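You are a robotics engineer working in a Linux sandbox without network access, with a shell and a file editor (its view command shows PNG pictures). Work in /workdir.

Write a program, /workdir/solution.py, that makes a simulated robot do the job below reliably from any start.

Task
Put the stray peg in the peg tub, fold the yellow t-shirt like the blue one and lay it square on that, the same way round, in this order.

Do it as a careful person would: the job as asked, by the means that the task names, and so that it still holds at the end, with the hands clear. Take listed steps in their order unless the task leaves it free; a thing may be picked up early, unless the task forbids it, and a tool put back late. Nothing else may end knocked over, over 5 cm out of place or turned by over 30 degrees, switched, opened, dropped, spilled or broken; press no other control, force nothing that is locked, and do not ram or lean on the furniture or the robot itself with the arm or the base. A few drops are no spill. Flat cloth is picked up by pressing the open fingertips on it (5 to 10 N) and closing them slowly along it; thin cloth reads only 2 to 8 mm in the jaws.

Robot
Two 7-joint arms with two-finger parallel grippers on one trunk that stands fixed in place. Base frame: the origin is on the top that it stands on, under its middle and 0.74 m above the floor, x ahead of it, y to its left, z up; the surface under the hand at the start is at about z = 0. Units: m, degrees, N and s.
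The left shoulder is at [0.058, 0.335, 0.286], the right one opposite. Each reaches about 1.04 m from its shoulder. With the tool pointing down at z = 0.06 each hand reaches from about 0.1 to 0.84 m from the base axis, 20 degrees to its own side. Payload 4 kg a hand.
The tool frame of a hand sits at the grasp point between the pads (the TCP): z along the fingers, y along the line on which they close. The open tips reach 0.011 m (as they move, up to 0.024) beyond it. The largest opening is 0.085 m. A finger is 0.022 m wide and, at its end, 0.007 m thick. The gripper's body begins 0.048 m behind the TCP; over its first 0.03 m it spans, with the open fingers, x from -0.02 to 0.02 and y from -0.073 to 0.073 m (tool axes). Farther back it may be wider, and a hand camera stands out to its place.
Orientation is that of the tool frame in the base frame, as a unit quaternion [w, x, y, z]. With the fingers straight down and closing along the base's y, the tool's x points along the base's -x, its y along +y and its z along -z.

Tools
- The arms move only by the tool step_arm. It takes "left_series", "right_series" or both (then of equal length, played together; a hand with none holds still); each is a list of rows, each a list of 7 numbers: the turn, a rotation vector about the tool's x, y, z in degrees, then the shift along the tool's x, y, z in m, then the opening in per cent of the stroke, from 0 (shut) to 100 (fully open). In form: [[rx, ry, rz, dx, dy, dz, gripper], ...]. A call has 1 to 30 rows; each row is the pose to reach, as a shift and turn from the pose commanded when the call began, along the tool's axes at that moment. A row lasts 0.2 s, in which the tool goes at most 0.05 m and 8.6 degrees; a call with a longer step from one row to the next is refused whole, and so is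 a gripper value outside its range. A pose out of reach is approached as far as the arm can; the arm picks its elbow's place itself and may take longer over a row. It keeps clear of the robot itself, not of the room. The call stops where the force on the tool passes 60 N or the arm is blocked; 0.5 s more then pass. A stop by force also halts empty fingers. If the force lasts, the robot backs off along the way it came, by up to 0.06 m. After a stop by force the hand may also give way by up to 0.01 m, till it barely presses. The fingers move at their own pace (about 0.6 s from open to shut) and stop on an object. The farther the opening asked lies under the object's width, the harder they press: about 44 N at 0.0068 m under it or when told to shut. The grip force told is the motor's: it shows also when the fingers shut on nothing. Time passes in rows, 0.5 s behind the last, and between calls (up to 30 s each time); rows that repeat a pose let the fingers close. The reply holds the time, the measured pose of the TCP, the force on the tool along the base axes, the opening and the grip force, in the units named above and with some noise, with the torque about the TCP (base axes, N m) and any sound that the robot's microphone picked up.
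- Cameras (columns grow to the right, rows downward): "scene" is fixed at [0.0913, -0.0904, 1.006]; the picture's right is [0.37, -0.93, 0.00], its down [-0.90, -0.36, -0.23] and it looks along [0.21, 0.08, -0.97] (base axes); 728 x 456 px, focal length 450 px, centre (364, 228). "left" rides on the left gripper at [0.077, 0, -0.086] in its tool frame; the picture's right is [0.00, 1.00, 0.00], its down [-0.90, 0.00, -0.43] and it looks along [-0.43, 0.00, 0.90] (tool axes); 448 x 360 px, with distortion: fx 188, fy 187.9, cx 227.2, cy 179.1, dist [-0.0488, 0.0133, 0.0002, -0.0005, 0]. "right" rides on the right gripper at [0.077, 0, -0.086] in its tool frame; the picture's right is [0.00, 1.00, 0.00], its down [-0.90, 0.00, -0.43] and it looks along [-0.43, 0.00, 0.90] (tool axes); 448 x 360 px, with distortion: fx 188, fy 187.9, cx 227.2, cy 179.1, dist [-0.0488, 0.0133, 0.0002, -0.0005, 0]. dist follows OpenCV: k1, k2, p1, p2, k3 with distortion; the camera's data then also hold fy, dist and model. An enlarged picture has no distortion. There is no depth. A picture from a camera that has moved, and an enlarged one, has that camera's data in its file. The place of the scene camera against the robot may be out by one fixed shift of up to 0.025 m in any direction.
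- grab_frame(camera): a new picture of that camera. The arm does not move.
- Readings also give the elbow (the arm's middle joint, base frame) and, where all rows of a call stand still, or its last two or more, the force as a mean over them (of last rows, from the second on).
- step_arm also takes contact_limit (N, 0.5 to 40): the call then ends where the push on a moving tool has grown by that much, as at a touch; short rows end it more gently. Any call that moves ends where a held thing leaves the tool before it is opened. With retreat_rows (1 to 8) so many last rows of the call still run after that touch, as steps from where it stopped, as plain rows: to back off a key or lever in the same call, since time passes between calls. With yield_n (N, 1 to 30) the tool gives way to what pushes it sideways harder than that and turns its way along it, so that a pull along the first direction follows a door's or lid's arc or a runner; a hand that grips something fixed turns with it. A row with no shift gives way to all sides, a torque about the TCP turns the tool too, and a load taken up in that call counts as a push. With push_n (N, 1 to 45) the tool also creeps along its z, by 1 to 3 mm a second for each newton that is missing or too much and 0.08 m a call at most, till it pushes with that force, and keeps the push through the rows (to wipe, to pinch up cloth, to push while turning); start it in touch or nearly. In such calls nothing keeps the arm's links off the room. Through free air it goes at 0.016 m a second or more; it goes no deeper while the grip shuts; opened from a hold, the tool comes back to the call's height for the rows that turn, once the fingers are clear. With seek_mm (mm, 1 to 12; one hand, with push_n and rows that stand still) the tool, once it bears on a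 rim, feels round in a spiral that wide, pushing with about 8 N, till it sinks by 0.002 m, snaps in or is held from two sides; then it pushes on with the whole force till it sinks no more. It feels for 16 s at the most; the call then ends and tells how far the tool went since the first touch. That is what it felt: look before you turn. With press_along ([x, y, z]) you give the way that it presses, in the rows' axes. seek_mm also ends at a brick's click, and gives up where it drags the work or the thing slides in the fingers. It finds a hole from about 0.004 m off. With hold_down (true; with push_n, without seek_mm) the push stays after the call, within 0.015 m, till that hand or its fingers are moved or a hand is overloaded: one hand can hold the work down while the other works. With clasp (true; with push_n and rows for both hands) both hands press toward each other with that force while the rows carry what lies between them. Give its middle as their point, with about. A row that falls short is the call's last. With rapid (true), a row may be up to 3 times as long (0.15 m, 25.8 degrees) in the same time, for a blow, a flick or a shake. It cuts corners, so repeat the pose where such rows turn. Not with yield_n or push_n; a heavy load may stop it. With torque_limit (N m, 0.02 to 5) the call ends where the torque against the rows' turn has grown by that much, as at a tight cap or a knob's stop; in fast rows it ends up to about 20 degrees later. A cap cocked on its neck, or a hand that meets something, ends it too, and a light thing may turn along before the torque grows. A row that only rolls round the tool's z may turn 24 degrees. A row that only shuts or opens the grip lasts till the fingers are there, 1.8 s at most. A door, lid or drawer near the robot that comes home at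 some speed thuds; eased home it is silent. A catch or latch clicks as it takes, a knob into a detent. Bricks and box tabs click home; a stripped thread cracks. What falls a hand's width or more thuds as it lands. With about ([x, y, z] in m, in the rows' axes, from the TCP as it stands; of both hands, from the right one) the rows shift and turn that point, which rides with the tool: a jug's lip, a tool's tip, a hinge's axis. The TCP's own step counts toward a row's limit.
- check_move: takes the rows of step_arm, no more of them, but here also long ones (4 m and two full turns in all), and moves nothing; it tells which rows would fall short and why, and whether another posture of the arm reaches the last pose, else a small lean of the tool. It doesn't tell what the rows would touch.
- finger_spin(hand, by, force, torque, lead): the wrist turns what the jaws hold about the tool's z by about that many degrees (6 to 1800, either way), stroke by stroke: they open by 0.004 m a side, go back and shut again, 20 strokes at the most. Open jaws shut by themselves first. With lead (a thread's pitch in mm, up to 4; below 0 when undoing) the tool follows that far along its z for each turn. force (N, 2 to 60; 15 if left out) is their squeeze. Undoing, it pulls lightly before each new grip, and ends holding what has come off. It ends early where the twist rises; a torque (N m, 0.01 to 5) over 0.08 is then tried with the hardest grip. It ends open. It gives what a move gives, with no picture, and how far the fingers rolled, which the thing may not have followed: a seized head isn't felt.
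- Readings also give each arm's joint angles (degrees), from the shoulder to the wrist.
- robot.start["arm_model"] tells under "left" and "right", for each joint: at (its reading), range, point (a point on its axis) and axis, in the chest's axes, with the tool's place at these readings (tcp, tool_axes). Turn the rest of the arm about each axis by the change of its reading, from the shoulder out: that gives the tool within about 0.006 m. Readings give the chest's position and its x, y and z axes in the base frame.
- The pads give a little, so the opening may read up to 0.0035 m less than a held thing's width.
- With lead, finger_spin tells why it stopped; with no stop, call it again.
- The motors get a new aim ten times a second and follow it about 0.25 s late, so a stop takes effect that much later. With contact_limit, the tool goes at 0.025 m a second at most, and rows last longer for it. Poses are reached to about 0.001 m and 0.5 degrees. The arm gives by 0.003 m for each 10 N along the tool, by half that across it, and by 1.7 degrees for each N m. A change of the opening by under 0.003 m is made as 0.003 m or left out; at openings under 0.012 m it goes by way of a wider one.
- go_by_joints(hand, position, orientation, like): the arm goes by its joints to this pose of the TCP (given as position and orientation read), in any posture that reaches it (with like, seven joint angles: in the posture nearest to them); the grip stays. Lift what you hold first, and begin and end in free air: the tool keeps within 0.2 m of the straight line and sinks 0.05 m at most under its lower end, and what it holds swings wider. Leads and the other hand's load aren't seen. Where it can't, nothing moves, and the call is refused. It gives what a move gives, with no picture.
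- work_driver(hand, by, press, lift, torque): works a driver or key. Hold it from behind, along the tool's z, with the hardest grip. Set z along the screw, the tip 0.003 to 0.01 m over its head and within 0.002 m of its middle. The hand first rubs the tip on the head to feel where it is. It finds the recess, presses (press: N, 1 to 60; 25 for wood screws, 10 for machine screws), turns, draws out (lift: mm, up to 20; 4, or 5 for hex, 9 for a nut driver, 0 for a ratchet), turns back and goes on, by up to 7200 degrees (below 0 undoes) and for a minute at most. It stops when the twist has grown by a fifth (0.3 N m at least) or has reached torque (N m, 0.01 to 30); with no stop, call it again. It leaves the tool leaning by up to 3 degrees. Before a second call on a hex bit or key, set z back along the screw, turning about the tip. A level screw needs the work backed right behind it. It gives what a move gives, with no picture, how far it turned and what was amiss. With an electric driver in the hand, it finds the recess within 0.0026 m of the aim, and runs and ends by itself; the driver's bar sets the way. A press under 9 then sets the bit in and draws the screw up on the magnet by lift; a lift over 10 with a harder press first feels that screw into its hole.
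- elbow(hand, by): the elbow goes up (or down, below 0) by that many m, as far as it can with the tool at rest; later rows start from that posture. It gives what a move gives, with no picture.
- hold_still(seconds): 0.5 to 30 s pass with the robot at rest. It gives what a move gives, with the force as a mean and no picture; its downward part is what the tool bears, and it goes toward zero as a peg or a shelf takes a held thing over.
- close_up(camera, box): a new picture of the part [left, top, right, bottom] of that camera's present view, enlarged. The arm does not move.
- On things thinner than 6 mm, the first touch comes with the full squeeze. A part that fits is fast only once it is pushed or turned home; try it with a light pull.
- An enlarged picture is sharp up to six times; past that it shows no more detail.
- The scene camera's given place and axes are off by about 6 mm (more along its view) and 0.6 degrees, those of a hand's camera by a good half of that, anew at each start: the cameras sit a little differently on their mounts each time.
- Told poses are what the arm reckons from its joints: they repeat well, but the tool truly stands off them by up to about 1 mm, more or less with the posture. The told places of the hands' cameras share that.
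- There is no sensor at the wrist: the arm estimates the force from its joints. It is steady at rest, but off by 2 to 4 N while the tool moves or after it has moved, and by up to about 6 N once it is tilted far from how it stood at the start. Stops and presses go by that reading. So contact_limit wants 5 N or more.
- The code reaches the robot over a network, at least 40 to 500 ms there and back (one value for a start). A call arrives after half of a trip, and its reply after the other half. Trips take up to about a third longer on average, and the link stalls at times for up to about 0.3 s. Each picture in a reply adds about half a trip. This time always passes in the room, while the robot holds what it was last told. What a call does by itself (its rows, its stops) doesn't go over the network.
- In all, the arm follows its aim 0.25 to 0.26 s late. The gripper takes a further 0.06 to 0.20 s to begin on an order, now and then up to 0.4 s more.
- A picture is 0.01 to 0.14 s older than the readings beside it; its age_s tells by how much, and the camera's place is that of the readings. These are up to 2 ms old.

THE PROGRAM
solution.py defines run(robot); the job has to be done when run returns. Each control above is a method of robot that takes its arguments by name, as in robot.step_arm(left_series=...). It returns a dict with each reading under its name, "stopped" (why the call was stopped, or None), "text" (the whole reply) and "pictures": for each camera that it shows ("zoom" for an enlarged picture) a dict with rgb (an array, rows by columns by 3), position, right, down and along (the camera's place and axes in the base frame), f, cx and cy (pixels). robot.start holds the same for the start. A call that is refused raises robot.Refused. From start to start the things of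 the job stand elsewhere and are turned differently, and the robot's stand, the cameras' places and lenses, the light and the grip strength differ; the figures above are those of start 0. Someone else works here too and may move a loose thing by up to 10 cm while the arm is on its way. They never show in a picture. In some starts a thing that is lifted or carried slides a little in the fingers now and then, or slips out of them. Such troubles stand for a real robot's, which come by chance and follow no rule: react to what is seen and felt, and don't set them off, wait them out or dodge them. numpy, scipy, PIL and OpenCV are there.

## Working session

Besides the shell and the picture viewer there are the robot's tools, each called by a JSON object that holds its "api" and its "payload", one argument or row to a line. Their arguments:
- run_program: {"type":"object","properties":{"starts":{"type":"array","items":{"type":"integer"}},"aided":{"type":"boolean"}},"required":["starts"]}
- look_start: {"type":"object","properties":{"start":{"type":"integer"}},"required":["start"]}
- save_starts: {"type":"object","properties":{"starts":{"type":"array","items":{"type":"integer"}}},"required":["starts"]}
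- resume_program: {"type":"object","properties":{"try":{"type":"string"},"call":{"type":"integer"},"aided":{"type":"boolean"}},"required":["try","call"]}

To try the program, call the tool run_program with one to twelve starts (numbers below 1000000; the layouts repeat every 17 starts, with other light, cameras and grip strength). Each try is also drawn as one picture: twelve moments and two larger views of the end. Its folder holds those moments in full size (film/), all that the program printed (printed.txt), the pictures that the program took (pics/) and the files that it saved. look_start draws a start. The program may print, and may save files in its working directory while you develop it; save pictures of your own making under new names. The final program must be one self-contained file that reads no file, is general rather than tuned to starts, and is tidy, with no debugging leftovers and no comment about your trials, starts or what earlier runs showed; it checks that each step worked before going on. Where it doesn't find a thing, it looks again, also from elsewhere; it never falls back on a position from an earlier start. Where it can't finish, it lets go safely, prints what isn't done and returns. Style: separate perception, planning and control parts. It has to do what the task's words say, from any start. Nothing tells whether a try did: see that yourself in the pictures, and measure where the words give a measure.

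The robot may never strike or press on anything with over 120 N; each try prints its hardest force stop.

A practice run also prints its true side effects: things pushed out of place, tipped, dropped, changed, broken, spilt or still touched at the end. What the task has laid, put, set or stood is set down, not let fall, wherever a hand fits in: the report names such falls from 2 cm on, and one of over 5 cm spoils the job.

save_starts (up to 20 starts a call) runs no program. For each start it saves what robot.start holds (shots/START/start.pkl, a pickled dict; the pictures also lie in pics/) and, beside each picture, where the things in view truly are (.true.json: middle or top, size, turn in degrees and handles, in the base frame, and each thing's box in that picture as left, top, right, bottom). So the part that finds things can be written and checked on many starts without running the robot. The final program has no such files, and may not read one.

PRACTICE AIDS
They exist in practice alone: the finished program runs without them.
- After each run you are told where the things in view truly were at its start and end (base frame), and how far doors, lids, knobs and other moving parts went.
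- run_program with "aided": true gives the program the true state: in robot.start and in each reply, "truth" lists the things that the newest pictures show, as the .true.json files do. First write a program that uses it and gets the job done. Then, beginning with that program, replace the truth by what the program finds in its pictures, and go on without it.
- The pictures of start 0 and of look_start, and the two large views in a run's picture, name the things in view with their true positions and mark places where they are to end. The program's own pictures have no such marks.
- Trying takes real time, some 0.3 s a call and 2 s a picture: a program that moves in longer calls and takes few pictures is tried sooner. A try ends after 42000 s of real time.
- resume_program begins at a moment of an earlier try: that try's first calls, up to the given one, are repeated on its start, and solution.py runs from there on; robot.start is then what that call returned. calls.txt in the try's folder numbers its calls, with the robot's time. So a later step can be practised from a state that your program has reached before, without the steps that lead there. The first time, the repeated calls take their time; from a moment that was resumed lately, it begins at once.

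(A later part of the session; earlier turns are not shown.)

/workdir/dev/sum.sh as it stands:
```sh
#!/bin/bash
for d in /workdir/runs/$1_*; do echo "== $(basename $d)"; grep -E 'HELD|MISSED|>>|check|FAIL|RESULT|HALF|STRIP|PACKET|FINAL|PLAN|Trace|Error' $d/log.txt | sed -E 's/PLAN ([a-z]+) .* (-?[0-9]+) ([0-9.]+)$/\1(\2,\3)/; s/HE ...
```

```bash
cd /workdir; dev/sum.sh 045 | sed -E 's/ [0-9-]+\/-?[0-9]+//g' | cut -c1-1900
```

```text
== 045_start104
corners(-57,0.26) 0.405 corners(38,0.38) 0.480 corners(20,0.28) 0.463 hem(-17,0.05) 0.332 move(0,0.11) HALF wider -0 shift -1.0 -0.6 [ 0.085 -0.153] move(0,0.07) STRIP [-0.44  -0.003] wid=0.3 sid=0.1 hem=0.1 move(0,1.63) PACKET -0.2 [-0.226 -0.002] len=0.3 wid=0.1 sid=0.2 squ=0.2 move(0,0.78) FINAL [-0.122  0.116] len=0.3 wid=0.6 sid=0.4 squ=0.2 edg=0.5 tur=0.0 col=0.2 smo=0.6 blue 0.0 RESULT Done: the peg is in the tub and the yellow t-shirt lies folded on the blue one. 
== 045_start109
corners(-71,0.54) MISSED ['left'] 0.361 corners(25,0.82) 0.441 hem(7,0.11) 0.330 move(0,0.6) HALF wider -5 shift -1.0 0.5 [ 0.088 -0.153] move(0,0.07) STRIP [-0.435  0.005] wid=0.2 sid=0.1 hem=0.1 move(0,2.31) PACKET 4.3 [-0.21   0.017] len=0.4 wid=0.1 sid=0.8 squ=0.6 move(0,2.1) FINAL [-0.117  0.127] len=0.0 wid=0.5 sid=0.6 squ=0.5 edg=0.8 tur=0.7 col=0.3 smo=0.7 blue 0.0 RESULT Done: the peg is in the tub and the yellow t-shirt lies folded on the blue one. 
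== 045_start113
corners(-50,0.39) MISSED ['left'] 0.355 corners(58,0.17) 0.474 corners(38,0.56) 0.501 hem(8,0.03) 0.332 move(0,0.57) HALF wider 12 shift 1.0 -0.8 [ 0.089 -0.153] move(0,0.1) STRIP [-0.423 -0.032] wid=0.0 sid=0.8 hem=0.3 move(0,2.28) RESULT Not done: fold the yellow t-shirt and lay it on the blue one (the yellow shirt was not found). Traceback (most recent call last): 
== 045_start114
corners(-55,0.08) MISSED ['left'] 0.363 corners(17,0.93) 0.436 hem(-11,0.0) 0.330 move(0,0.0) HALF wider 6 shift -3.0 -0.6 [ 0.09  -0.152] move(0,0.16) STRIP [-0.438  0.004] wid=0.1 sid=0.3 hem=0.2 move(0,2.02) MISSED ['left']     >> ['stopped in row 3 (left hand): the held thing left the tool; the commanded pose is now the measured one'] [[50.4, 22.2, -1.3, 129.7, -18.2, 29.1, -80.7], [73.1, 1 corners(84,0.76) 0.475 corners(37,1.59) MISSED ['right'] 0.370 sleeves(110,1.6) 0.478 hem(-8,0.0) 0.321 sleeves(15,0.03) 0.481 hem(-11,0.0) 0.321 sleeves(15,0.06) 0.493 hem(-8,0.0) 0.331 move(0,0.0) HALF wider 13 shift -7.0 0.3 [ 0.094 -0.152] move(0,0.18) STRIP [-0.434  0.008] wid=0.1 sid=0.2 hem=0.2 move(0,2.26) MISSED ['left'] PACKET -4.8 [-0.216  0.006] len=0.2 wid=0.0 sid=0.5 squ=0.4 move(0,1.08) FINAL [-0.121  0.112] len=0.4 wid=1.2 sid=1.0 squ=0.7 edg=1.4 tur=0.4 col=0.3 smo=0.7 blue 0.0 corners(34,0.01) 0.270 corners(30,0.22) 0.386 hem(69,0.51) 0.272 move(0,0.27) HALF wider -2 shift -0.0 -0.2 [ 0.093 -0.152] move(0,0.0) STRIP [-0.435  0.003] wid=0.2 sid=0.2 hem=0.1 move(0,1.72) PACKET -1.4 [-0.225 -0.003] len=0.2 wid=0.2 sid=0.3 squ=0.1 move(0,0.97) FINAL [-0.111  0.117] len=0.1 wid=0.3 sid=0.3 squ=0.1 edg=0.4 tur=0.0 col=0.1 smo=0.6 blue 0.0 RESULT Done: the peg is in the tub and the yellow t-shirt lies folded on the blue one. 
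== 045_start89
corners(-55,0.28) 0.395 corners(14,0.52) 0.464 hem(-2,0.0) 0.334 move(0,0.2) HALF wider 7 shift -5.0 -1.2 [ 0.083 -0.152] move(0,0.11) STRIP [-0.432  0.004] wid=0.2 sid=0.1 hem=0.2 move(0,1.86) PACKET -1.0 [-0.213  0.001] len=0.1 wid=0.4 sid=0.3 squ=0.1 move(0,1.37) FINAL [-0.109  0.118] len=0.1 wid=0.7 sid=1.1 squ=0.5 edg=1.2 tur=0.2 col=0.1 smo=0.6 blue 0.0 corners(45,0.53) MISSED ['left']     >> ['stopped in row 15 (left hand): the held thing left the tool; the commanded pose is now the measured one'] [[-64.0, 37.8, -16.8, 120.7, 25.1, 24.7, 113.6]] corners(75,0.78) 0.249 corners(20,0.0) 0.379 sleeves(73,0.63) 0.448 hem(-7,0.0) 0.329 move(0,0.11) HALF wider 3 shift -0.0 -0.4 [ 0.084 -0.153] move(0,0.11) STRIP [-0.434  0.003] wid=0.3 sid=0.1 hem=0.1 move(0,1.73) PACKET 0.5 [-0.207  0.004] len=0.0 wid=0.3 sid=0.7 squ=0.2 move(0,1.4) FINAL [-0.123  0.111] len=0.3 wid=0.9 sid=1.2 squ=0.4 edg=1.1 tur=0.1 col=0.1 smo=0.6 blue 0.0 corners(66,1.03) 0.275 corners(14,0.0) 0.394   check: right hand would fall short: row 10, 11 (row 10: joint 7 at its end (1 is at the shoulder); short by 0.008 m and 47.0 degrees; another posture of the arm reaches sleeves(70,0.31) 0.452 hem(-7,0.0) 0.332 move(0,0.09) HALF wider 10 shift -1.0 -0.4 [ 0.086 -0.153] move(0,0.11)     >> ['left hand out of reach, approached as far as the arm can: row 1 (row 1: the arm would meet the other arm; short by 0.032 m and 0.0 degrees)'] [[124.3, 28.7, 72.5 STRIP [-0.436  0.003] wid=0.0 sid=0.3 hem=0.2 move(0,2.11) PACKET -0.3 [-0.216  0.004] len=0.1 wid=0.0 sid=0.5 squ=0.1 move(0,1.6) FINAL [-0.112  0.119] len=0.1 wid=0.7 sid=1.0 squ=0.3 edg=1.1 tur=0.2 col=0.2 smo=0.6 blue 0.0 RESULT Not done: fold the yellow t-shirt and lay it on the blue one (the yellow shirt does not lie neatly on the pile).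 Traceback (most recent call last): 
== 045_start90
corners(-47,0.04) MISSED ['left'] 0.358 corners(58,0.3) 0.476 corners(36,0.21) 0.483 hem(8,0.0) 0.333 move(0,0.0) HALF wider -1 shift -3.0 -0.4 [ 0.083 -0.153] move(0,0.0) STRIP [-0.436  0.006] wid=0.2 sid=0.3 hem=0.2 move(0,1.51) PACKET -1.7 [-0.214  0.002] len=0.2 wid=0.1 sid=0.2 squ=0.4 move(0,1.35) FINAL [-0.115  0.123] len=0.2 wid=0.4 sid=0.9 squ=0.3 edg=0.8 tur=0.0 col=0.3 smo=0.8 blue 0.0 corners(-21,0.79) MISSED ['left'] corners(12,1.25) MISSED ['left'] corners(-92,1.67) 0.171 corners(75,0.26) MISSED ['right'] 0.408 corners(-17,0.23) 0.496 corners(-20,0.2) 0.522 corners(-14,0.0) MISSED ['left'] 0.325 hem(31,0.01) 0.331   check: right hand would fall short: row 9, 10 (row 9: the arm would meet the robot's body; short by 0.005 m and 36.0 degrees; another posture of the arm reaches the las move(0,0.11) HALF wider 8 shift -4.0 -0.3 [ 0.088 -0.152] move(0,0.07) STRIP [-0.437  0.005] wid=0.0 sid=0.1 hem=0.2 move(0,1.68) PACKET -1.4 [-0.219  0.001] len=0.0 wid=0.1 sid=0.1 squ=0.1 move(0,1.52) FINAL [-0.113  0.125] len=0.1 wid=0.4 sid=0.4 squ=0.2 edg=0.5 tur=0.4 col=0.1 smo=0.7 blue 0.0 RESULT Done: the peg is in the tub and the yellow t-shirt lies folded on the blue one. 
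== 045_start91
corners(-70,0.35) 0.335 corners(23,0.18) 0.500 corners(32,0.29) 0.504 hem(2,0.0) 0.331   check: right hand would fall short: row 9, 10 (row 9: joint 7 at its end (1 is at the shoulder); short by 0.003 m and 27.0 degrees; another posture of the arm reaches t move(0,0.37) HALF wider 3 shift 1.0 0.4 [ 0.084 -0.153] move(0,0.07) STRIP [-0.436  0.005] wid=0.5 sid=0.2 hem=0.1 move(0,1.75) PACKET 0.1 [-0.221 -0.006] len=0.0 wid=0.4 sid=0.3 squ=0.1 move(0,2.63) FINAL [-0.108  0.123] len=0.1 wid=0.4 sid=1.0 squ=0.6 edg=0.9 tur=0.2 col=0.0 smo=0.6 blue 0.0 corners(-71,1.29) 0.298 corners(-20,0.04) 0.383 sleeves(-68,1.35) 0.507 hem(5,0.0) 0.333 move(0,0.43) HALF wider 4 shift 1.0 -0.1 [ 0.082 -0.153] move(0,0.0) STRIP [-0.434  0.004] wid=0.1 sid=0.4 hem=0.2 move(0,2.1) PACKET 5.1 [-0.213 -0.011] len=0.2 wid=0.1 sid=0.3 squ=0.3 move(0,2.47) FINAL [-0.107  0.123] len=0.1 wid=0.3 sid=0.5 squ=0.3 edg=0.5 tur=0.1 col=0.3 smo=0.7 blue 0.0 RESULT Done: the peg is in the tub and the yellow t-shirt lies folded on the blue one. 
== 045_start92
corners(-72,0.53) 0.368 corners(62,0.22) 0.487 corners(32,0.39) 0.512 hem(-2,0.12) 0.332 sleeves(-23,0.34) 0.500 hem(-4,0.12) 0.335   check: right hand would fall short: row 9, 10, 11 (row 9: the arm would meet the other arm; short by 0.037 m and 288.0 degrees; another posture of the arm reaches the l   check: right hand would fall short: row 9, 10, 11 (row 9: the arm would meet the other arm; short by 0.037 m and 288.0 degrees; another posture of the arm reaches the l move(0,1.35) HALF wider -10 shift -2.0 -0.9 [ 0.076 -0.152] move(0,0.12)     >> ['left hand out of reach, approached as far as the arm can: row 1 (row 1: the arm would meet the other arm; short by 0.03 m and 0.0 degrees)'] [[114.7, 32.3, 73.1, STRIP [-0.435  0.003] wid=0.5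 sid=0.1 hem=0.1 move(0,3.63) PACKET 1.8 [-0.209  0.001] len=0.2 wid=0.2 sid=0.3 squ=0.1 move(0,1.99) FINAL [-0.119  0.114] len=0.2 wid=0.3 sid=0.4 squ=0.3 edg=0.4 tur=0.1 col=0.5 smo=0.7 blue 0.0 RESULT Done: the peg is in the tub and the yellow t-shirt lies folded on the blue one. 
== 045_start93
corners(-67,0.21) 0.329 corners(18,0.3) 0.466 corners(26,0.81) 0.510 hem(-21,0.04) 0.331 move(0,0.0) HALF wider 11 shift -4.0 -0.3 [ 0.086 -0.152] move(0,0.0) STRIP [-0.434 -0.023] wid=0.0 sid=0.6 hem=0.3 move(0,0.95) PACKET 1.4 [-0.22  -0.019] len=0.2 wid=0.3 sid=0.5 squ=0.2 move(0,0.46)     >> ['right hand out of reach, approached as far as the arm can: row 6 (row 6: joint 4 at its end (1 is at the shoulder); short by 0.012 m and 0.0 degrees)'] [[10.3, 5 FINAL [-0.125  0.114] len=0.4 wid=0.7 sid=0.4 squ=0.3 edg=0.7 tur=0.1 col=0.0 smo=0.6 blue 0.0 RESULT Done: the peg is in the tub and the yellow t-shirt lies folded on the blue one. 
== 045_start95
corners(49,0.05) MISSED ['right'] 0.385 corners(46,0.61) MISSED ['right'] 0.468 corners(36,0.31) 0.459 corners(4,0.0) 0.457 corners(-22,0.04) 0.458 corners(25,0.16) 0.398 corners(-78,0.59) 0.385 hem(-84,0.42) 0.335 corners(5,0.0) 0.412 corners(34,0.22) 0.523 corners(22,0.15) 0.487 hem(-10,0.0) 0.336   check: right hand would fall short: row 9, 10 (row 9: joint 7 at its end (1 is at the shoulder); short by 0.004 m and 35.0 degrees; another posture of the arm reaches t move(0,0.14) HALF wider 7 shift -2.0 -0.8 [ 0.086 -0.152] move(0,0.07) STRIP [-0.443  0.003] wid=0.1 sid=0.4 hem=0.2 move(0,1.95) MISSED ['left'] corners(-78,0.65) 0.501 corners(-7,0.14) 0.410 sleeves(88,0.72) 0.507 hem(-5,0.0) 0.332 move(0,0.15) HALF wider 5 shift -2.0 -0.6 [ 0.091 -0.153] move(0,0.07) STRIP [-0.432  0.009] wid=0.3 sid=0.3 hem=0.2 move(0,1.99) PACKET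 1.3 [-0.214  0.006] len=0.1 wid=0.0 sid=0.2 squ=0.2 move(0,0.51) FINAL [-0.111  0.118] len=0.0 wid=0.6 sid=0.4 squ=0.3 edg=0.6 tur=0.1 col=0.5 smo=0.7 blue 0.0 RESULT Done: the peg is in the tub and the yellow t-shirt lies folded on the blue one. 
== 045_start96
corners(-51,0.34) 0.415 corners(66,0.61) 0.471 corners(37,0.66) 0.516 hem(4,0.1) 0.331 move(0,0.42) HALF wider 20 shift -13.0 -2.6 [ 0.097 -0.152]   check: left hand would fall short: row 9, 10 (row 9: the arm would meet the robot's body; short by 0.004 m and 21.0 degrees; another posture of the arm reaches the last move(0,0.12) STRIP [-0.434 -0.031] wid=0.2 sid=0.6 hem=0.3 move(0,2.23) PACKET 7.3 [-0.218 -0.013] len=0.1 wid=0.3 sid=1.0 squ=1.0 corners(-28,0.01)     >> ['stopped in row 5 (right hand): the held thing left the tool; the commanded pose is now the measured one'] [[6.3, 7.7, 0.1, 70.0, 0.2, 102.5, -8.0], [41.1, 21.8,  0.301 corners(-71,1.36) 0.316 corners(32,0.51) 0.396 sleeves(-80,1.35) MISSED ['left'] 0.404 corners(18,0.09) 0.504 corners(34,0.75) 0.479 hem(16,0.0) 0.330 sleeves(-1,0.0) 0.429 turn(-6,0.0) 0.333 hem(88,0.54) 0.333 move(0,0.56) HALF wider 9 shift -4.0 -0.2 [ 0.095 -0.152] move(0,0.12) STRIP [-0.442 -0.036] wid=0.3 sid=0.1 hem=0.1 move(0,2.48) PACKET 3.2 [-0.221 -0.028] len=0.0 wid=0.1 sid=0.5 squ=0.2 move(0,1.94) FINAL [-0.117  0.117] len=0.2 wid=0.1 sid=0.5 squ=0.3 edg=0.5 tur=0.2 col=0.3 smo=0.7 blue 0.0 RESULT Done: the peg is in the tub and the yellow t-shirt lies folded on the blue one. 
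== 045_start98
corners(-32,0.13) 0.203 corners(-38,0.55) 0.460 corners(-45,0.81) 0.413 hem(-5,0.0) 0.331 move(0,0.0) HALF wider 11 shift -1.0 1.6 [ 0.096 -0.153] move(0,0.0) STRIP [-0.437  0.005] wid=0.4 sid=0.2 hem=0.1 move(0,1.81) MISSED ['right'] PACKET -0.5 [-0.21  -0.004] len=0.5 wid=0.1 sid=0.1 squ=0.2 move(0,0.27) FINAL [-0.111  0.111] len=0.3 wid=0.6 sid=0.3 squ=0.4 edg=0.5 tur=0.1 col=0.4 smo=0.6 blue 0.0 RESULT Done: the peg is in the tub and the yellow t-shirt lies folded on the blue one. 
```

```bash
cd /workdir/dev; N=3 python3 t36.py 045:89,113,96
```

```text
(no output)
```

View /workdir/pics/a.png

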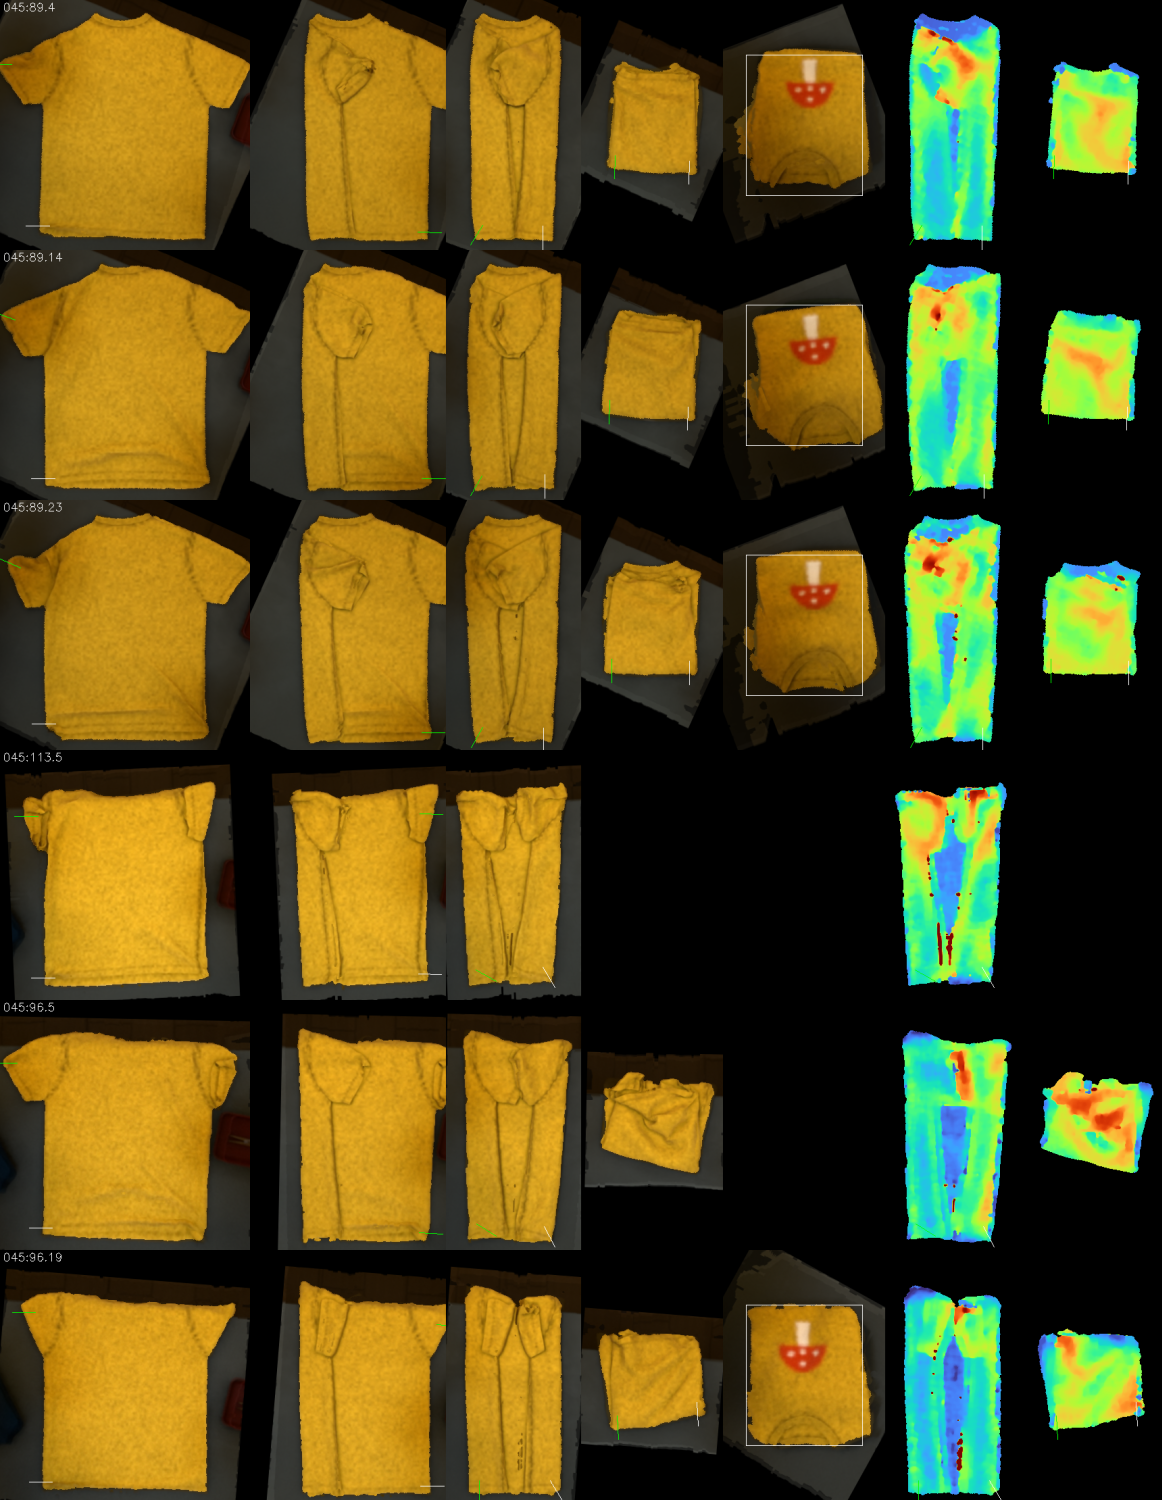

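```bash
cd /workdir && wc -l src/* && cat src/00_head.py src/10_camera.py src/11_relief.py
```

```text
   180 src/00_head.py
   135 src/10_camera.py
   200 src/11_relief.py
   132 src/12_things.py
   314 src/13_shirt.py
   119 src/20_reach.py
   277 src/21_spread.py
   117 src/22_fold.py
   158 src/30_control.py
    32 src/31_eyes.py
   195 src/40_job.py
   301 src/41_cloth.py
    52 src/dbg.py
  2212 total
"""Put the stray peg in its tub, then fold the yellow t-shirt like the blue one and lay it on that.

Parts: geometry, perception, planning, control, and the job itself. Units are metres and degrees,
in the robot's base frame.
"""
import itertools
from contextlib import suppress
from dataclasses import dataclass, replace
from functools import cached_property

import cv2
import numpy as np
from scipy import ndimage
from scipy.optimize import least_squares, minimize
from scipy.spatial.distance import cdist
from scipy.spatial.transform import Rotation


# ======================================================================================
# Geometry
# ======================================================================================

HANDS = ("left", "right")
OTHER = {"left": "right", "right": "left"}
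OUTWARD = {"left": 1, "right": -1}
SHOULDER = {"left": np.array([0.06, 0.335, 0.286]), "right": np.array([0.06, -0.335, 0.286])}
STANDS = np.array([[0, 0, 0.048], [0.06, 0.335, 0.055], [0.06, -0.335, 0.055]])  # x, y and radius
UPPER_ARM, FOREARM, HAND_LENGTH = 0.421, 0.314, 0.31
STROKE = 0.085


class Failure(Exception):
    """The job cannot go on."""


def vec(*values):
    return np.array(values, float)


def at(xy, z):
    return vec(xy[0], xy[1], z)


def length(v):
    return np.linalg.norm(v, axis=-1)


def unit(v):
    return np.asarray(v, float) / np.maximum(length(v), 1e-9)[..., None]


def wrap(angle):
    return (angle + 180) % 360 - 180


def bearing(v):
    return float(np.degrees(np.arctan2(v[1], v[0])))


def heading(angle):
    return vec(np.cos(np.radians(angle)), np.sin(np.radians(angle)))


def left_of(v):
    return vec(-v[1], v[0])


def excess(x):
    return np.maximum(x, 0)


def from_robot(points):
    """Distance of places on the table from the robot's stands."""
    return (length(points[..., None, :] - STANDS[:, :2]) - STANDS[:, 2]).min(-1)


@dataclass
class Frame:
    """A place on the table with a direction; local coordinates are (ahead, to the left)."""
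    origin: np.ndarray
    angle: float

    @property
    def axes(self):
        return np.array([heading(self.angle), heading(self.angle + 90)])

    def world(self, local):
        return self.origin + np.asarray(local) @ self.axes

    def local(self, world):
        return (np.asarray(world) - self.origin) @ self.axes.T


@dataclass
class Box(Frame):
    """A rectangular thing on the table; size is (along its direction, across it)."""
    size: np.ndarray
    top: float = 0.0

    def distance(self, points):
        """Distance of points from the outline, below zero inside."""
        d = np.abs(self.local(points)) - self.size / 2
        return length(excess(d)) + np.minimum(d.max(-1), 0)


def same_place(a, b):
    return length(a.origin - b.origin) < 0.012 and abs(wrap(2 * (a.angle - b.angle))) < 20


@dataclass
class Pose:
    """A hand's pose. p is the place of the fingertips with the height of the TCP; side is the bearing
    of the hand's camera; lean is the tilt of the fingers, as a vector toward where their tips point."""
    p: np.ndarray
    side: float
    lean: np.ndarray
    gap: float

    @property
    def rotation(self):
        return tilt(self.lean) * Rotation.from_euler("xz", [180, self.side], degrees=True)

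    @property
    def tcp(self):
        return self.p - tip_offset(self.lean)

    def toward(self, other, t):
        return Pose(self.p + (other.p - self.p) * t, self.side + (other.side - self.side) * t,
                    self.lean + (other.lean - self.lean) * t, other.gap)


def tilt(lean):
    return Rotation.from_rotvec(lean @ vec([0, -1, 0], [1, 0, 0]), degrees=True)


def finger_axis(lean):
    angle = np.radians(length(lean))[..., None]
    return np.concatenate([np.radians(lean) * np.sinc(angle / np.pi), -np.cos(angle)], -1)


def tip_offset(lean):
    return finger_axis(lean) * (0.02, 0.02, 0)


def arm_points(hand, p, lean):
    """Elbow and wrist of an arm that holds its elbow high."""
    wrist = p - tip_offset(lean) - HAND_LENGTH * finger_axis(lean)
    span = length(wrist - SHOULDER[hand])[..., None]
    along = (wrist - SHOULDER[hand]) / span
    cosine = np.clip((UPPER_ARM ** 2 + span ** 2 - FOREARM ** 2) / (2 * UPPER_ARM * span), -1, 1)
    up = unit(vec(0, 0, 1) - along[..., 2:] * along)
    return SHOULDER[hand] + UPPER_ARM * (cosine * along + np.sqrt(1 - cosine ** 2) * up), wrist


def arm_strain(hand, p, lean):
    """Zero where the arm reaches the pose with ease, else a measure of how far it is from that."""
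    elbow, wrist = arm_points(hand, p, lean)
    span = length(wrist - SHOULDER[hand])
    bend = np.degrees(np.arccos(np.clip((unit(wrist - elbow) * finger_axis(lean)).sum(-1), -1, 1)))
    cramped = excess(0.28 - span) + excess(span - 0.715) + excess(-0.08 - elbow[..., 0])
    if hand == "right":
        cramped = cramped + excess(np.minimum(-0.365, p[..., 1] - 0.02) - elbow[..., 1])
    return 200 * cramped + excess(bend - 106) + excess(22 - bend)


LEANS = np.array([v for v in itertools.product(np.arange(-72.0, 73, 2), repeat=2) if np.hypot(*v) <= 72])


def easy_lean(hand, p, wish=(0, 0)):
    """The lean nearest to the wish with which the arm reaches p."""
    wish = np.array(wish, float)
    if arm_strain(hand, p, wish) == 0:
        return wish
    return LEANS[np.argmin(20 * arm_strain(hand, p, LEANS) + length(LEANS - wish))]


def neutral_side(hand, p, lean):
    """The side in the middle of the wrist's range of roll."""
    out = p - tip_offset(lean) - HAND_LENGTH * finger_axis(lean) - SHOULDER[hand]
    return np.degrees(np.arctan2(out[..., 1], out[..., 0]))


# ======================================================================================
# Perception: cameras
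# ======================================================================================

@dataclass
class View:
    """A picture of a hand's camera; axes holds the picture's right, down and along."""
    hand: str
    rgb: np.ndarray
    position: np.ndarray
    axes: np.ndarray
    focal: np.ndarray
    centre: np.ndarray
    distortion: np.ndarray

    @classmethod
    def of(cls, hand, picture):
        axes = np.array([picture[k] for k in ("right", "down", "along")], float)
        return cls(hand, np.asarray(picture["rgb"]), np.array(picture["position"], float), axes,
                   vec(picture["f"], picture.get("fy", picture["f"])), vec(picture["cx"], picture["cy"]),
                   np.array(picture.get("dist", np.zeros(5)), float))

    def balanced(self, gains):
        return replace(self, rgb=np.minimum(self.rgb * gains, 255).astype("f4"))

    def corrected(self, mounting):
        """The view once its camera's mounting error (a shift and a turn) is allowed for."""
        error = mounting[self.hand]
        return replace(self, position=self.position + error[:3] @ self.axes,
                       axes=Rotation.from_rotvec(error[3:], degrees=True).as_matrix() @ self.axes)

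    def project(self, points):
        q = (points - self.position) @ self.axes.T
        xy = q[..., :2] / np.maximum(q[..., 2:], 1e-3)
        if self.distortion.any():
            k1, k2, p1, p2, k3 = self.distortion
            r = np.minimum((xy * xy).sum(-1, keepdims=True), 4)
            xy = xy * (1 + r * (k1 + r * (k2 + r * k3)) + 2 * (xy @ vec(p2, p1))[..., None]) + r * vec(p2, p1)
        return xy * self.focal + self.centre

    def sample(self, image, points):
        """What the image, or a map made of it, holds where the points show."""
        return cv2.remap(image, self.project(points).astype("f4"), None, cv2.INTER_CUBIC)

    def shows(self, points):
        """Which points lie in the picture and above the part of it that the fingers hide."""
        pixel, q = self.project(points), (points - self.position) @ self.axes.T
        inside = (pixel > 1).all(-1) & (pixel < vec(*self.rgb.shape[1::-1]) - 2).all(-1)
        return inside & (q[..., 1] < 0.13 * q[..., 2])


@dataclass
class Grid:
    """A raster over the table, seen from above with x up and y to the left."""
    corner: np.ndarray
    shape: tuple
    cell: float

    @classmethod
    def over(cls, low, high, cell):
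        return cls(np.array(high, float), tuple(np.ceil(np.subtract(high, low) / cell).astype(int)), cell)

    def place(self, index):
        return self.corner - self.cell * np.asarray(index, float)

    def index(self, xy):
        return (self.corner - np.asarray(xy)) / self.cell

    @cached_property
    def cells(self):
        return self.place(np.moveaxis(np.indices(self.shape), 0, -1))

    def points(self, z=0.0):
        return np.dstack([self.cells, np.full(self.shape, z)])

    def read(self, image, xy):
        index = np.moveaxis(self.index(xy), -1, 0)
        return ndimage.map_coordinates(image.astype("f4", copy=False), index, order=1, mode="nearest")


def log_grey(rgb):
    return np.log(rgb.astype("f4") @ np.array([0.5, 0.4, 0.1], "f4") + 10)


def blur(image, sigma):
    return cv2.GaussianBlur(np.asarray(image, "f4"), (0, 0), sigma)


def spots(view, grid, z):
    """Distinctive spots of a view: their rays in the camera's axes, rough places and descriptors."""
    points = grid.points(z)
    grey = view.sample(log_grey(view.rgb), points)
    colours = Colours(np.clip(view.sample(view.rgb, points), 0, 255))
    seen = morph(view.shows(points), cv2.MORPH_ERODE, 7) & morph(~colours.grey, cv2.MORPH_OPEN, 2)
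    detail = blur(grey, 0.8) - blur(grey, 8)
    detail = np.clip(128 + 45 * detail / np.sqrt(blur(detail ** 2, 10) + 0.04 ** 2), 0, 255)
    found, descriptors = cv2.SIFT_create(contrastThreshold=0.03).detectAndCompute(detail.astype("u1"), seen.astype("u1"))
    if len(found) < 2:
        return None
    places = grid.place([k.pt[::-1] for k in found])
    rays = unit(np.c_[places, np.full(len(places), z)] - view.position) @ view.axes.T
    return rays, places, descriptors


def calibrate(views, grid):
    """Both cameras' mounting errors: those with which rays to the same spots meet best."""
    found = [spots(v, grid, 0.02) for v in views]
    pairs = []
    for i, j in itertools.combinations([k for k, f in enumerate(found) if f], 2):
        (rays_i, places_i, marks_i), (rays_j, places_j, marks_j) = found[i], found[j]
        if length(views[i].position - views[j].position) < 0.05:
            continue
        near = (length(places_i[:, None] - places_j) < 0.05).astype("u1")
        matches = [m for m in cv2.BFMatcher().knnMatch(marks_i, marks_j, 2, mask=near) if len(m) == 2]
        good = [a for a, b in matches if a.distance < min(0.75 * b.distance, 260)]
        if len(good) >= 5:
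            pairs.append((i, j, rays_i[[m.queryIdx for m in good]], rays_j[[m.trainIdx for m in good]]))
    spread = vec(0.0035, 0.0035, 0.0045, 0.3, 0.3, 0.3)

    def mounting(x):
        return dict(zip(HANDS, x.reshape(2, 6) * spread))

    def misses(x):
        fixed = [v.corrected(mounting(x)) for v in views]
        return np.concatenate([[]] + [unit(np.cross(a @ fixed[i].axes, b @ fixed[j].axes))
                                      @ (fixed[i].position - fixed[j].position) for i, j, a, b in pairs])

    x = np.zeros(12)
    for scale in np.geomspace(0.012, 0.001, 18):
        weights = 1 / (1 + (misses(x) / scale) ** 2) / (0.0015 + scale / 2)
        x = least_squares(lambda y: np.r_[weights * misses(y), y], x, method="lm").x
    log('calib', [(i, j, len(a)) for i, j, a, b in pairs], np.round(x, 1), 'inl', (abs(misses(x)) < .0015).sum(), len(misses(x)), np.median(abs(misses(x))))  # DBG
    return mounting(x)


# ======================================================================================
# Perception: the table from above
# ======================================================================================

TABLE_GREY = vec(130, 124, 104)
STEP = 0.003  # between the points of an outline


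class Colours:
    """Sorts the pixels of a balanced picture by what they may show."""

    def __init__(self, rgb):
        self.rgb = blur(rgb, 0.7) + 4
        r, g, b = np.moveaxis(self.rgb, -1, 0)
        self.warm, self.deep = np.log(r / g), np.log(g / b)
        self.vivid = self.deep + (g - b) / 100
        yellowish = (self.warm > 0.08 * self.deep) & (self.warm < 0.28 + 0.11 * self.deep) & (r > 42)
        cloth = self.vivid[yellowish & (self.vivid > 1.3) & (r > 110)]
        least = min(1.5, 0.15 + 0.6 * np.median(cloth)) if len(cloth) > 500 else 1.5
        self.yellow = yellowish & (self.vivid > least - 0.2 * np.clip((r - 140) / 40, 0, 1))
        self.red = self.warm > 0.42 + 0.3 * self.deep
        self.blue = (self.warm < -0.15) & (self.deep < 0.15)
        self.grey = (np.abs(self.warm - 0.22 * self.deep) < 0.14) & (self.deep < 0.9) & (g > 45) & ~self.yellow


def disc(radius):
    size = 2 * int(round(radius)) + 1
    return cv2.getStructuringElement(cv2.MORPH_ELLIPSE, (size, size))


def morph(mask, operation, radius):
    return cv2.morphologyEx(mask.astype("u1"), operation, disc(radius)) > 0


def blobs(mask, least=1):
    """The connected parts of a mask with at least so many cells, largest first."""
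    _, labels, stats, _ = cv2.connectedComponentsWithStats(mask.astype("u1"))
    sizes = stats[:, cv2.CC_STAT_AREA]
    return [labels == k for k in np.argsort(-sizes) if k and sizes[k] >= least]


def largest(mask):
    parts = blobs(mask)
    return parts[0] if parts else np.zeros_like(mask)


def enclosing_box(grid, mask, top=0.0):
    """The smallest box round a mask, directed along its longer side."""
    middle, size, angle = cv2.minAreaRect(np.argwhere(mask).astype("f4"))
    size = (np.array(size) + 1) * grid.cell
    return Box(grid.place(middle), angle + 90 * (size[1] > size[0]), np.sort(size)[::-1], top)


@dataclass
class Plate:
    """What a camera sees from one place (eye), drawn as if all of it lay on the table."""
    grid: Grid
    rgb: np.ndarray
    seen: np.ndarray
    eye: np.ndarray

    @classmethod
    def of(cls, views, grid):
        """Join views from one place; close-ups count for more than the whole picture."""
        points = grid.points()
        total, weights = np.zeros(points.shape, "f4"), np.zeros(grid.shape, "f4")
        for view in views:
            pixel = length(view.position - points.mean((0, 1))) / view.focal[0]
            sharp = blur(view.rgb, max(0.3, 0.45 * grid.cell / pixel))
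            inside = cv2.distanceTransform(view.shows(points).astype("u1"), cv2.DIST_L2, 3)
            weight = np.minimum(inside, 5) * (view.focal[0] / 200) ** 6
            total += weight[..., None] * view.sample(sharp, points)
            weights += weight
        return cls(grid, np.clip(total / np.maximum(weights, 1e-6)[..., None], 0, 255), weights > 0, views[0].position)

    def lifted(self, image, grid, z):
        """An image of this plate drawn on another grid, as if all of it lay at the height z."""
        stretch = np.asarray(self.eye[2] / (self.eye[2] - z))[..., None]
        index = self.grid.index(self.eye[:2] + (grid.cells - self.eye[:2]) * stretch)
        return cv2.remap(np.asarray(image, "f4"), index[..., ::-1].astype("f4"), None, cv2.INTER_LINEAR)


@dataclass
class Relief:
    """Where a cloth lies, how high it is there, and how it looks from straight above."""
    grid: Grid
    mask: np.ndarray
    height: np.ndarray
    rgb: np.ndarray

    @property
    def area(self):
        return self.mask.sum() * self.grid.cell ** 2

    @property
    def points(self):
        return self.grid.cells[self.mask]

    @cached_property
    def outline(self):
        """Evenly spaced points along the edge, counter-clockwise."""
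        contours, _ = cv2.findContours(self.mask.astype("u1"), cv2.RETR_EXTERNAL, cv2.CHAIN_APPROX_NONE)
        edge = self.grid.place(max(contours, key=len)[:, 0, ::-1])
        edge = ndimage.gaussian_filter1d(edge, 1.5, axis=0, mode="wrap")
        edge = np.vstack([edge, edge[:1]])
        run = np.r_[0, np.cumsum(length(np.diff(edge, axis=0)))]
        return np.stack([np.interp(np.arange(0, run[-1], STEP), run, e) for e in edge.T], -1)


def smoothed_costs(costs, step, jump):
    """Sum the costs of the levels along rows and columns, with penalties for changing level."""
    total = np.zeros_like(costs)
    for axis, way in itertools.product((1, 2), (1, -1)):
        run = np.zeros_like(np.moveaxis(costs, axis, 0)[0])
        for cost, out in zip(np.moveaxis(costs, axis, 0)[::way], np.moveaxis(total, axis, 0)[::way]):
            run -= run.min(0)
            best = np.minimum(run, jump)
            best[1:] = np.minimum(best[1:], run[:-1] + step)
            best[:-1] = np.minimum(best[:-1], run[1:] + step)
            run = cost + best
            out += run
    return total


def weave(plate, mask):
    """The fine pattern of the cloth in the mask, as far as it changes from left to right."""
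    inner = morph(mask, cv2.MORPH_ERODE, 1).astype("f4")

    def mean(image, across, along):
        total, weight = (cv2.GaussianBlur(i, (0, 0), across, sigmaY=along) for i in (image * inner, inner))
        return total / (weight + 1e-4)

    grey = log_grey(plate.rgb)
    detail = (mean(grey, 0.7, 0.7) - mean(grey, 2.5, 0.7)) * inner
    return detail / np.sqrt(mean(detail ** 2, 2, 2) + 1e-6)


def relief_of(plates, masks, lowest, highest):
    """Measure a cloth that shows in the masks of two plates, by matching its weave level by level;
    None if too little of it shows."""
    base = plates[0].grid
    places = base.cells[masks[0] & masks[1]]
    if len(places) < 1000:
        return None
    grid = Grid.over(places.min(0) - 0.03, places.max(0) + 0.03, base.cell)
    layers = [np.dstack([weave(p, m), m]) for p, m in zip(plates, masks)]
    levels = np.arange(lowest, highest, 0.002)
    costs = np.empty((len(levels), *grid.shape), "f4")
    for k, z in enumerate(levels):
        a, b = (p.lifted(layer, grid, z) for p, layer in zip(plates, layers))
        costs[k] = 0.15 * np.maximum(a[..., 1], b[..., 1]) - blur(a[..., 0] * b[..., 0], 1.8)
    costs = smoothed_costs(costs, 0.3, 3.5)
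    best = costs.argmin(0).clip(1, len(levels) - 2)
    below, here, above = (np.take_along_axis(costs, best[None] + k, 0)[0] for k in (-1, 0, 1))
    height = levels[best] + 0.002 * np.clip(0.5 * (below - above) / (below - 2 * here + above + 1e-6), -1, 1)
    height = cv2.medianBlur(height.astype("f4"), 5)
    mask = np.logical_and(*(p.lifted(m, grid, height) > 0.5 for p, m in zip(plates, masks)))
    mask = ndimage.binary_fill_holes(largest(morph(mask, cv2.MORPH_OPEN, 2)))
    relief = Relief(grid, mask, height, sum(p.lifted(p.rgb, grid, height) for p in plates) / 2)
    return relief if relief.area > 0.006 else None


def lowest_plane(relief):
    """The plane (slopes in x and y, and height at the origin) on which a spread cloth seems to lie."""
    inner = morph(relief.mask, cv2.MORPH_ERODE, 4)
    places, heights = relief.grid.cells[inner][::20], relief.height[inner][::20] - 0.004
    middle = places.mean(0)

    def misfit(plane):
        above = heights - (places - middle) @ plane[:2] - plane[2]
        return np.where(above > 0, 0.12 * above, -0.88 * above).mean() + 0.2 * plane[:2] @ plane[:2] + 4 * plane[2] ** 2

    plane = minimize(misfit, np.zeros(3), method="Powell").x
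    return np.r_[plane[:2], plane[2] - middle @ plane[:2]]


def rescaled(grid, error, eye):
    """The grid that is right for things whose heights, seen from eye, were measured too high by error."""
    scale = eye[2] / (eye[2] - error)
    return Grid(eye[:2] + (grid.corner - eye[:2]) * scale, grid.shape, grid.cell * scale)


def levelled(relief, floor, eye):
    """The relief with what is left of the cameras' errors taken out, so that the floor lies at z = 0."""
    error = relief.grid.cells @ floor[:2] + floor[2]
    return replace(relief, grid=rescaled(relief.grid, error[relief.mask].mean(), eye), height=relief.height - error)


def shirt_mask(plate):
    """Where the yellow shirt shows, its print included."""
    colours, cell = Colours(plate.rgb), plate.grid.cell
    shirt = largest(morph(colours.yellow & plate.seen, cv2.MORPH_OPEN, 0.003 / cell))
    for patch in blobs(colours.red & morph(shirt, cv2.MORPH_CLOSE, 0.03 / cell), 10):
        blurred, rim = (morph(patch, cv2.MORPH_DILATE, reach / cell) for reach in (0.005, 0.01))
        if shirt[rim & ~blurred].mean() > 0.45 and patch.sum() * cell ** 2 < 0.0048:
            shirt |= blurred
    shirt |= (colours.rgb[..., 0] > 160) & morph(shirt, cv2.MORPH_CLOSE, 0.016 / cell)
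    return ndimage.binary_fill_holes(morph(shirt, cv2.MORPH_CLOSE, 0.003 / cell))
```

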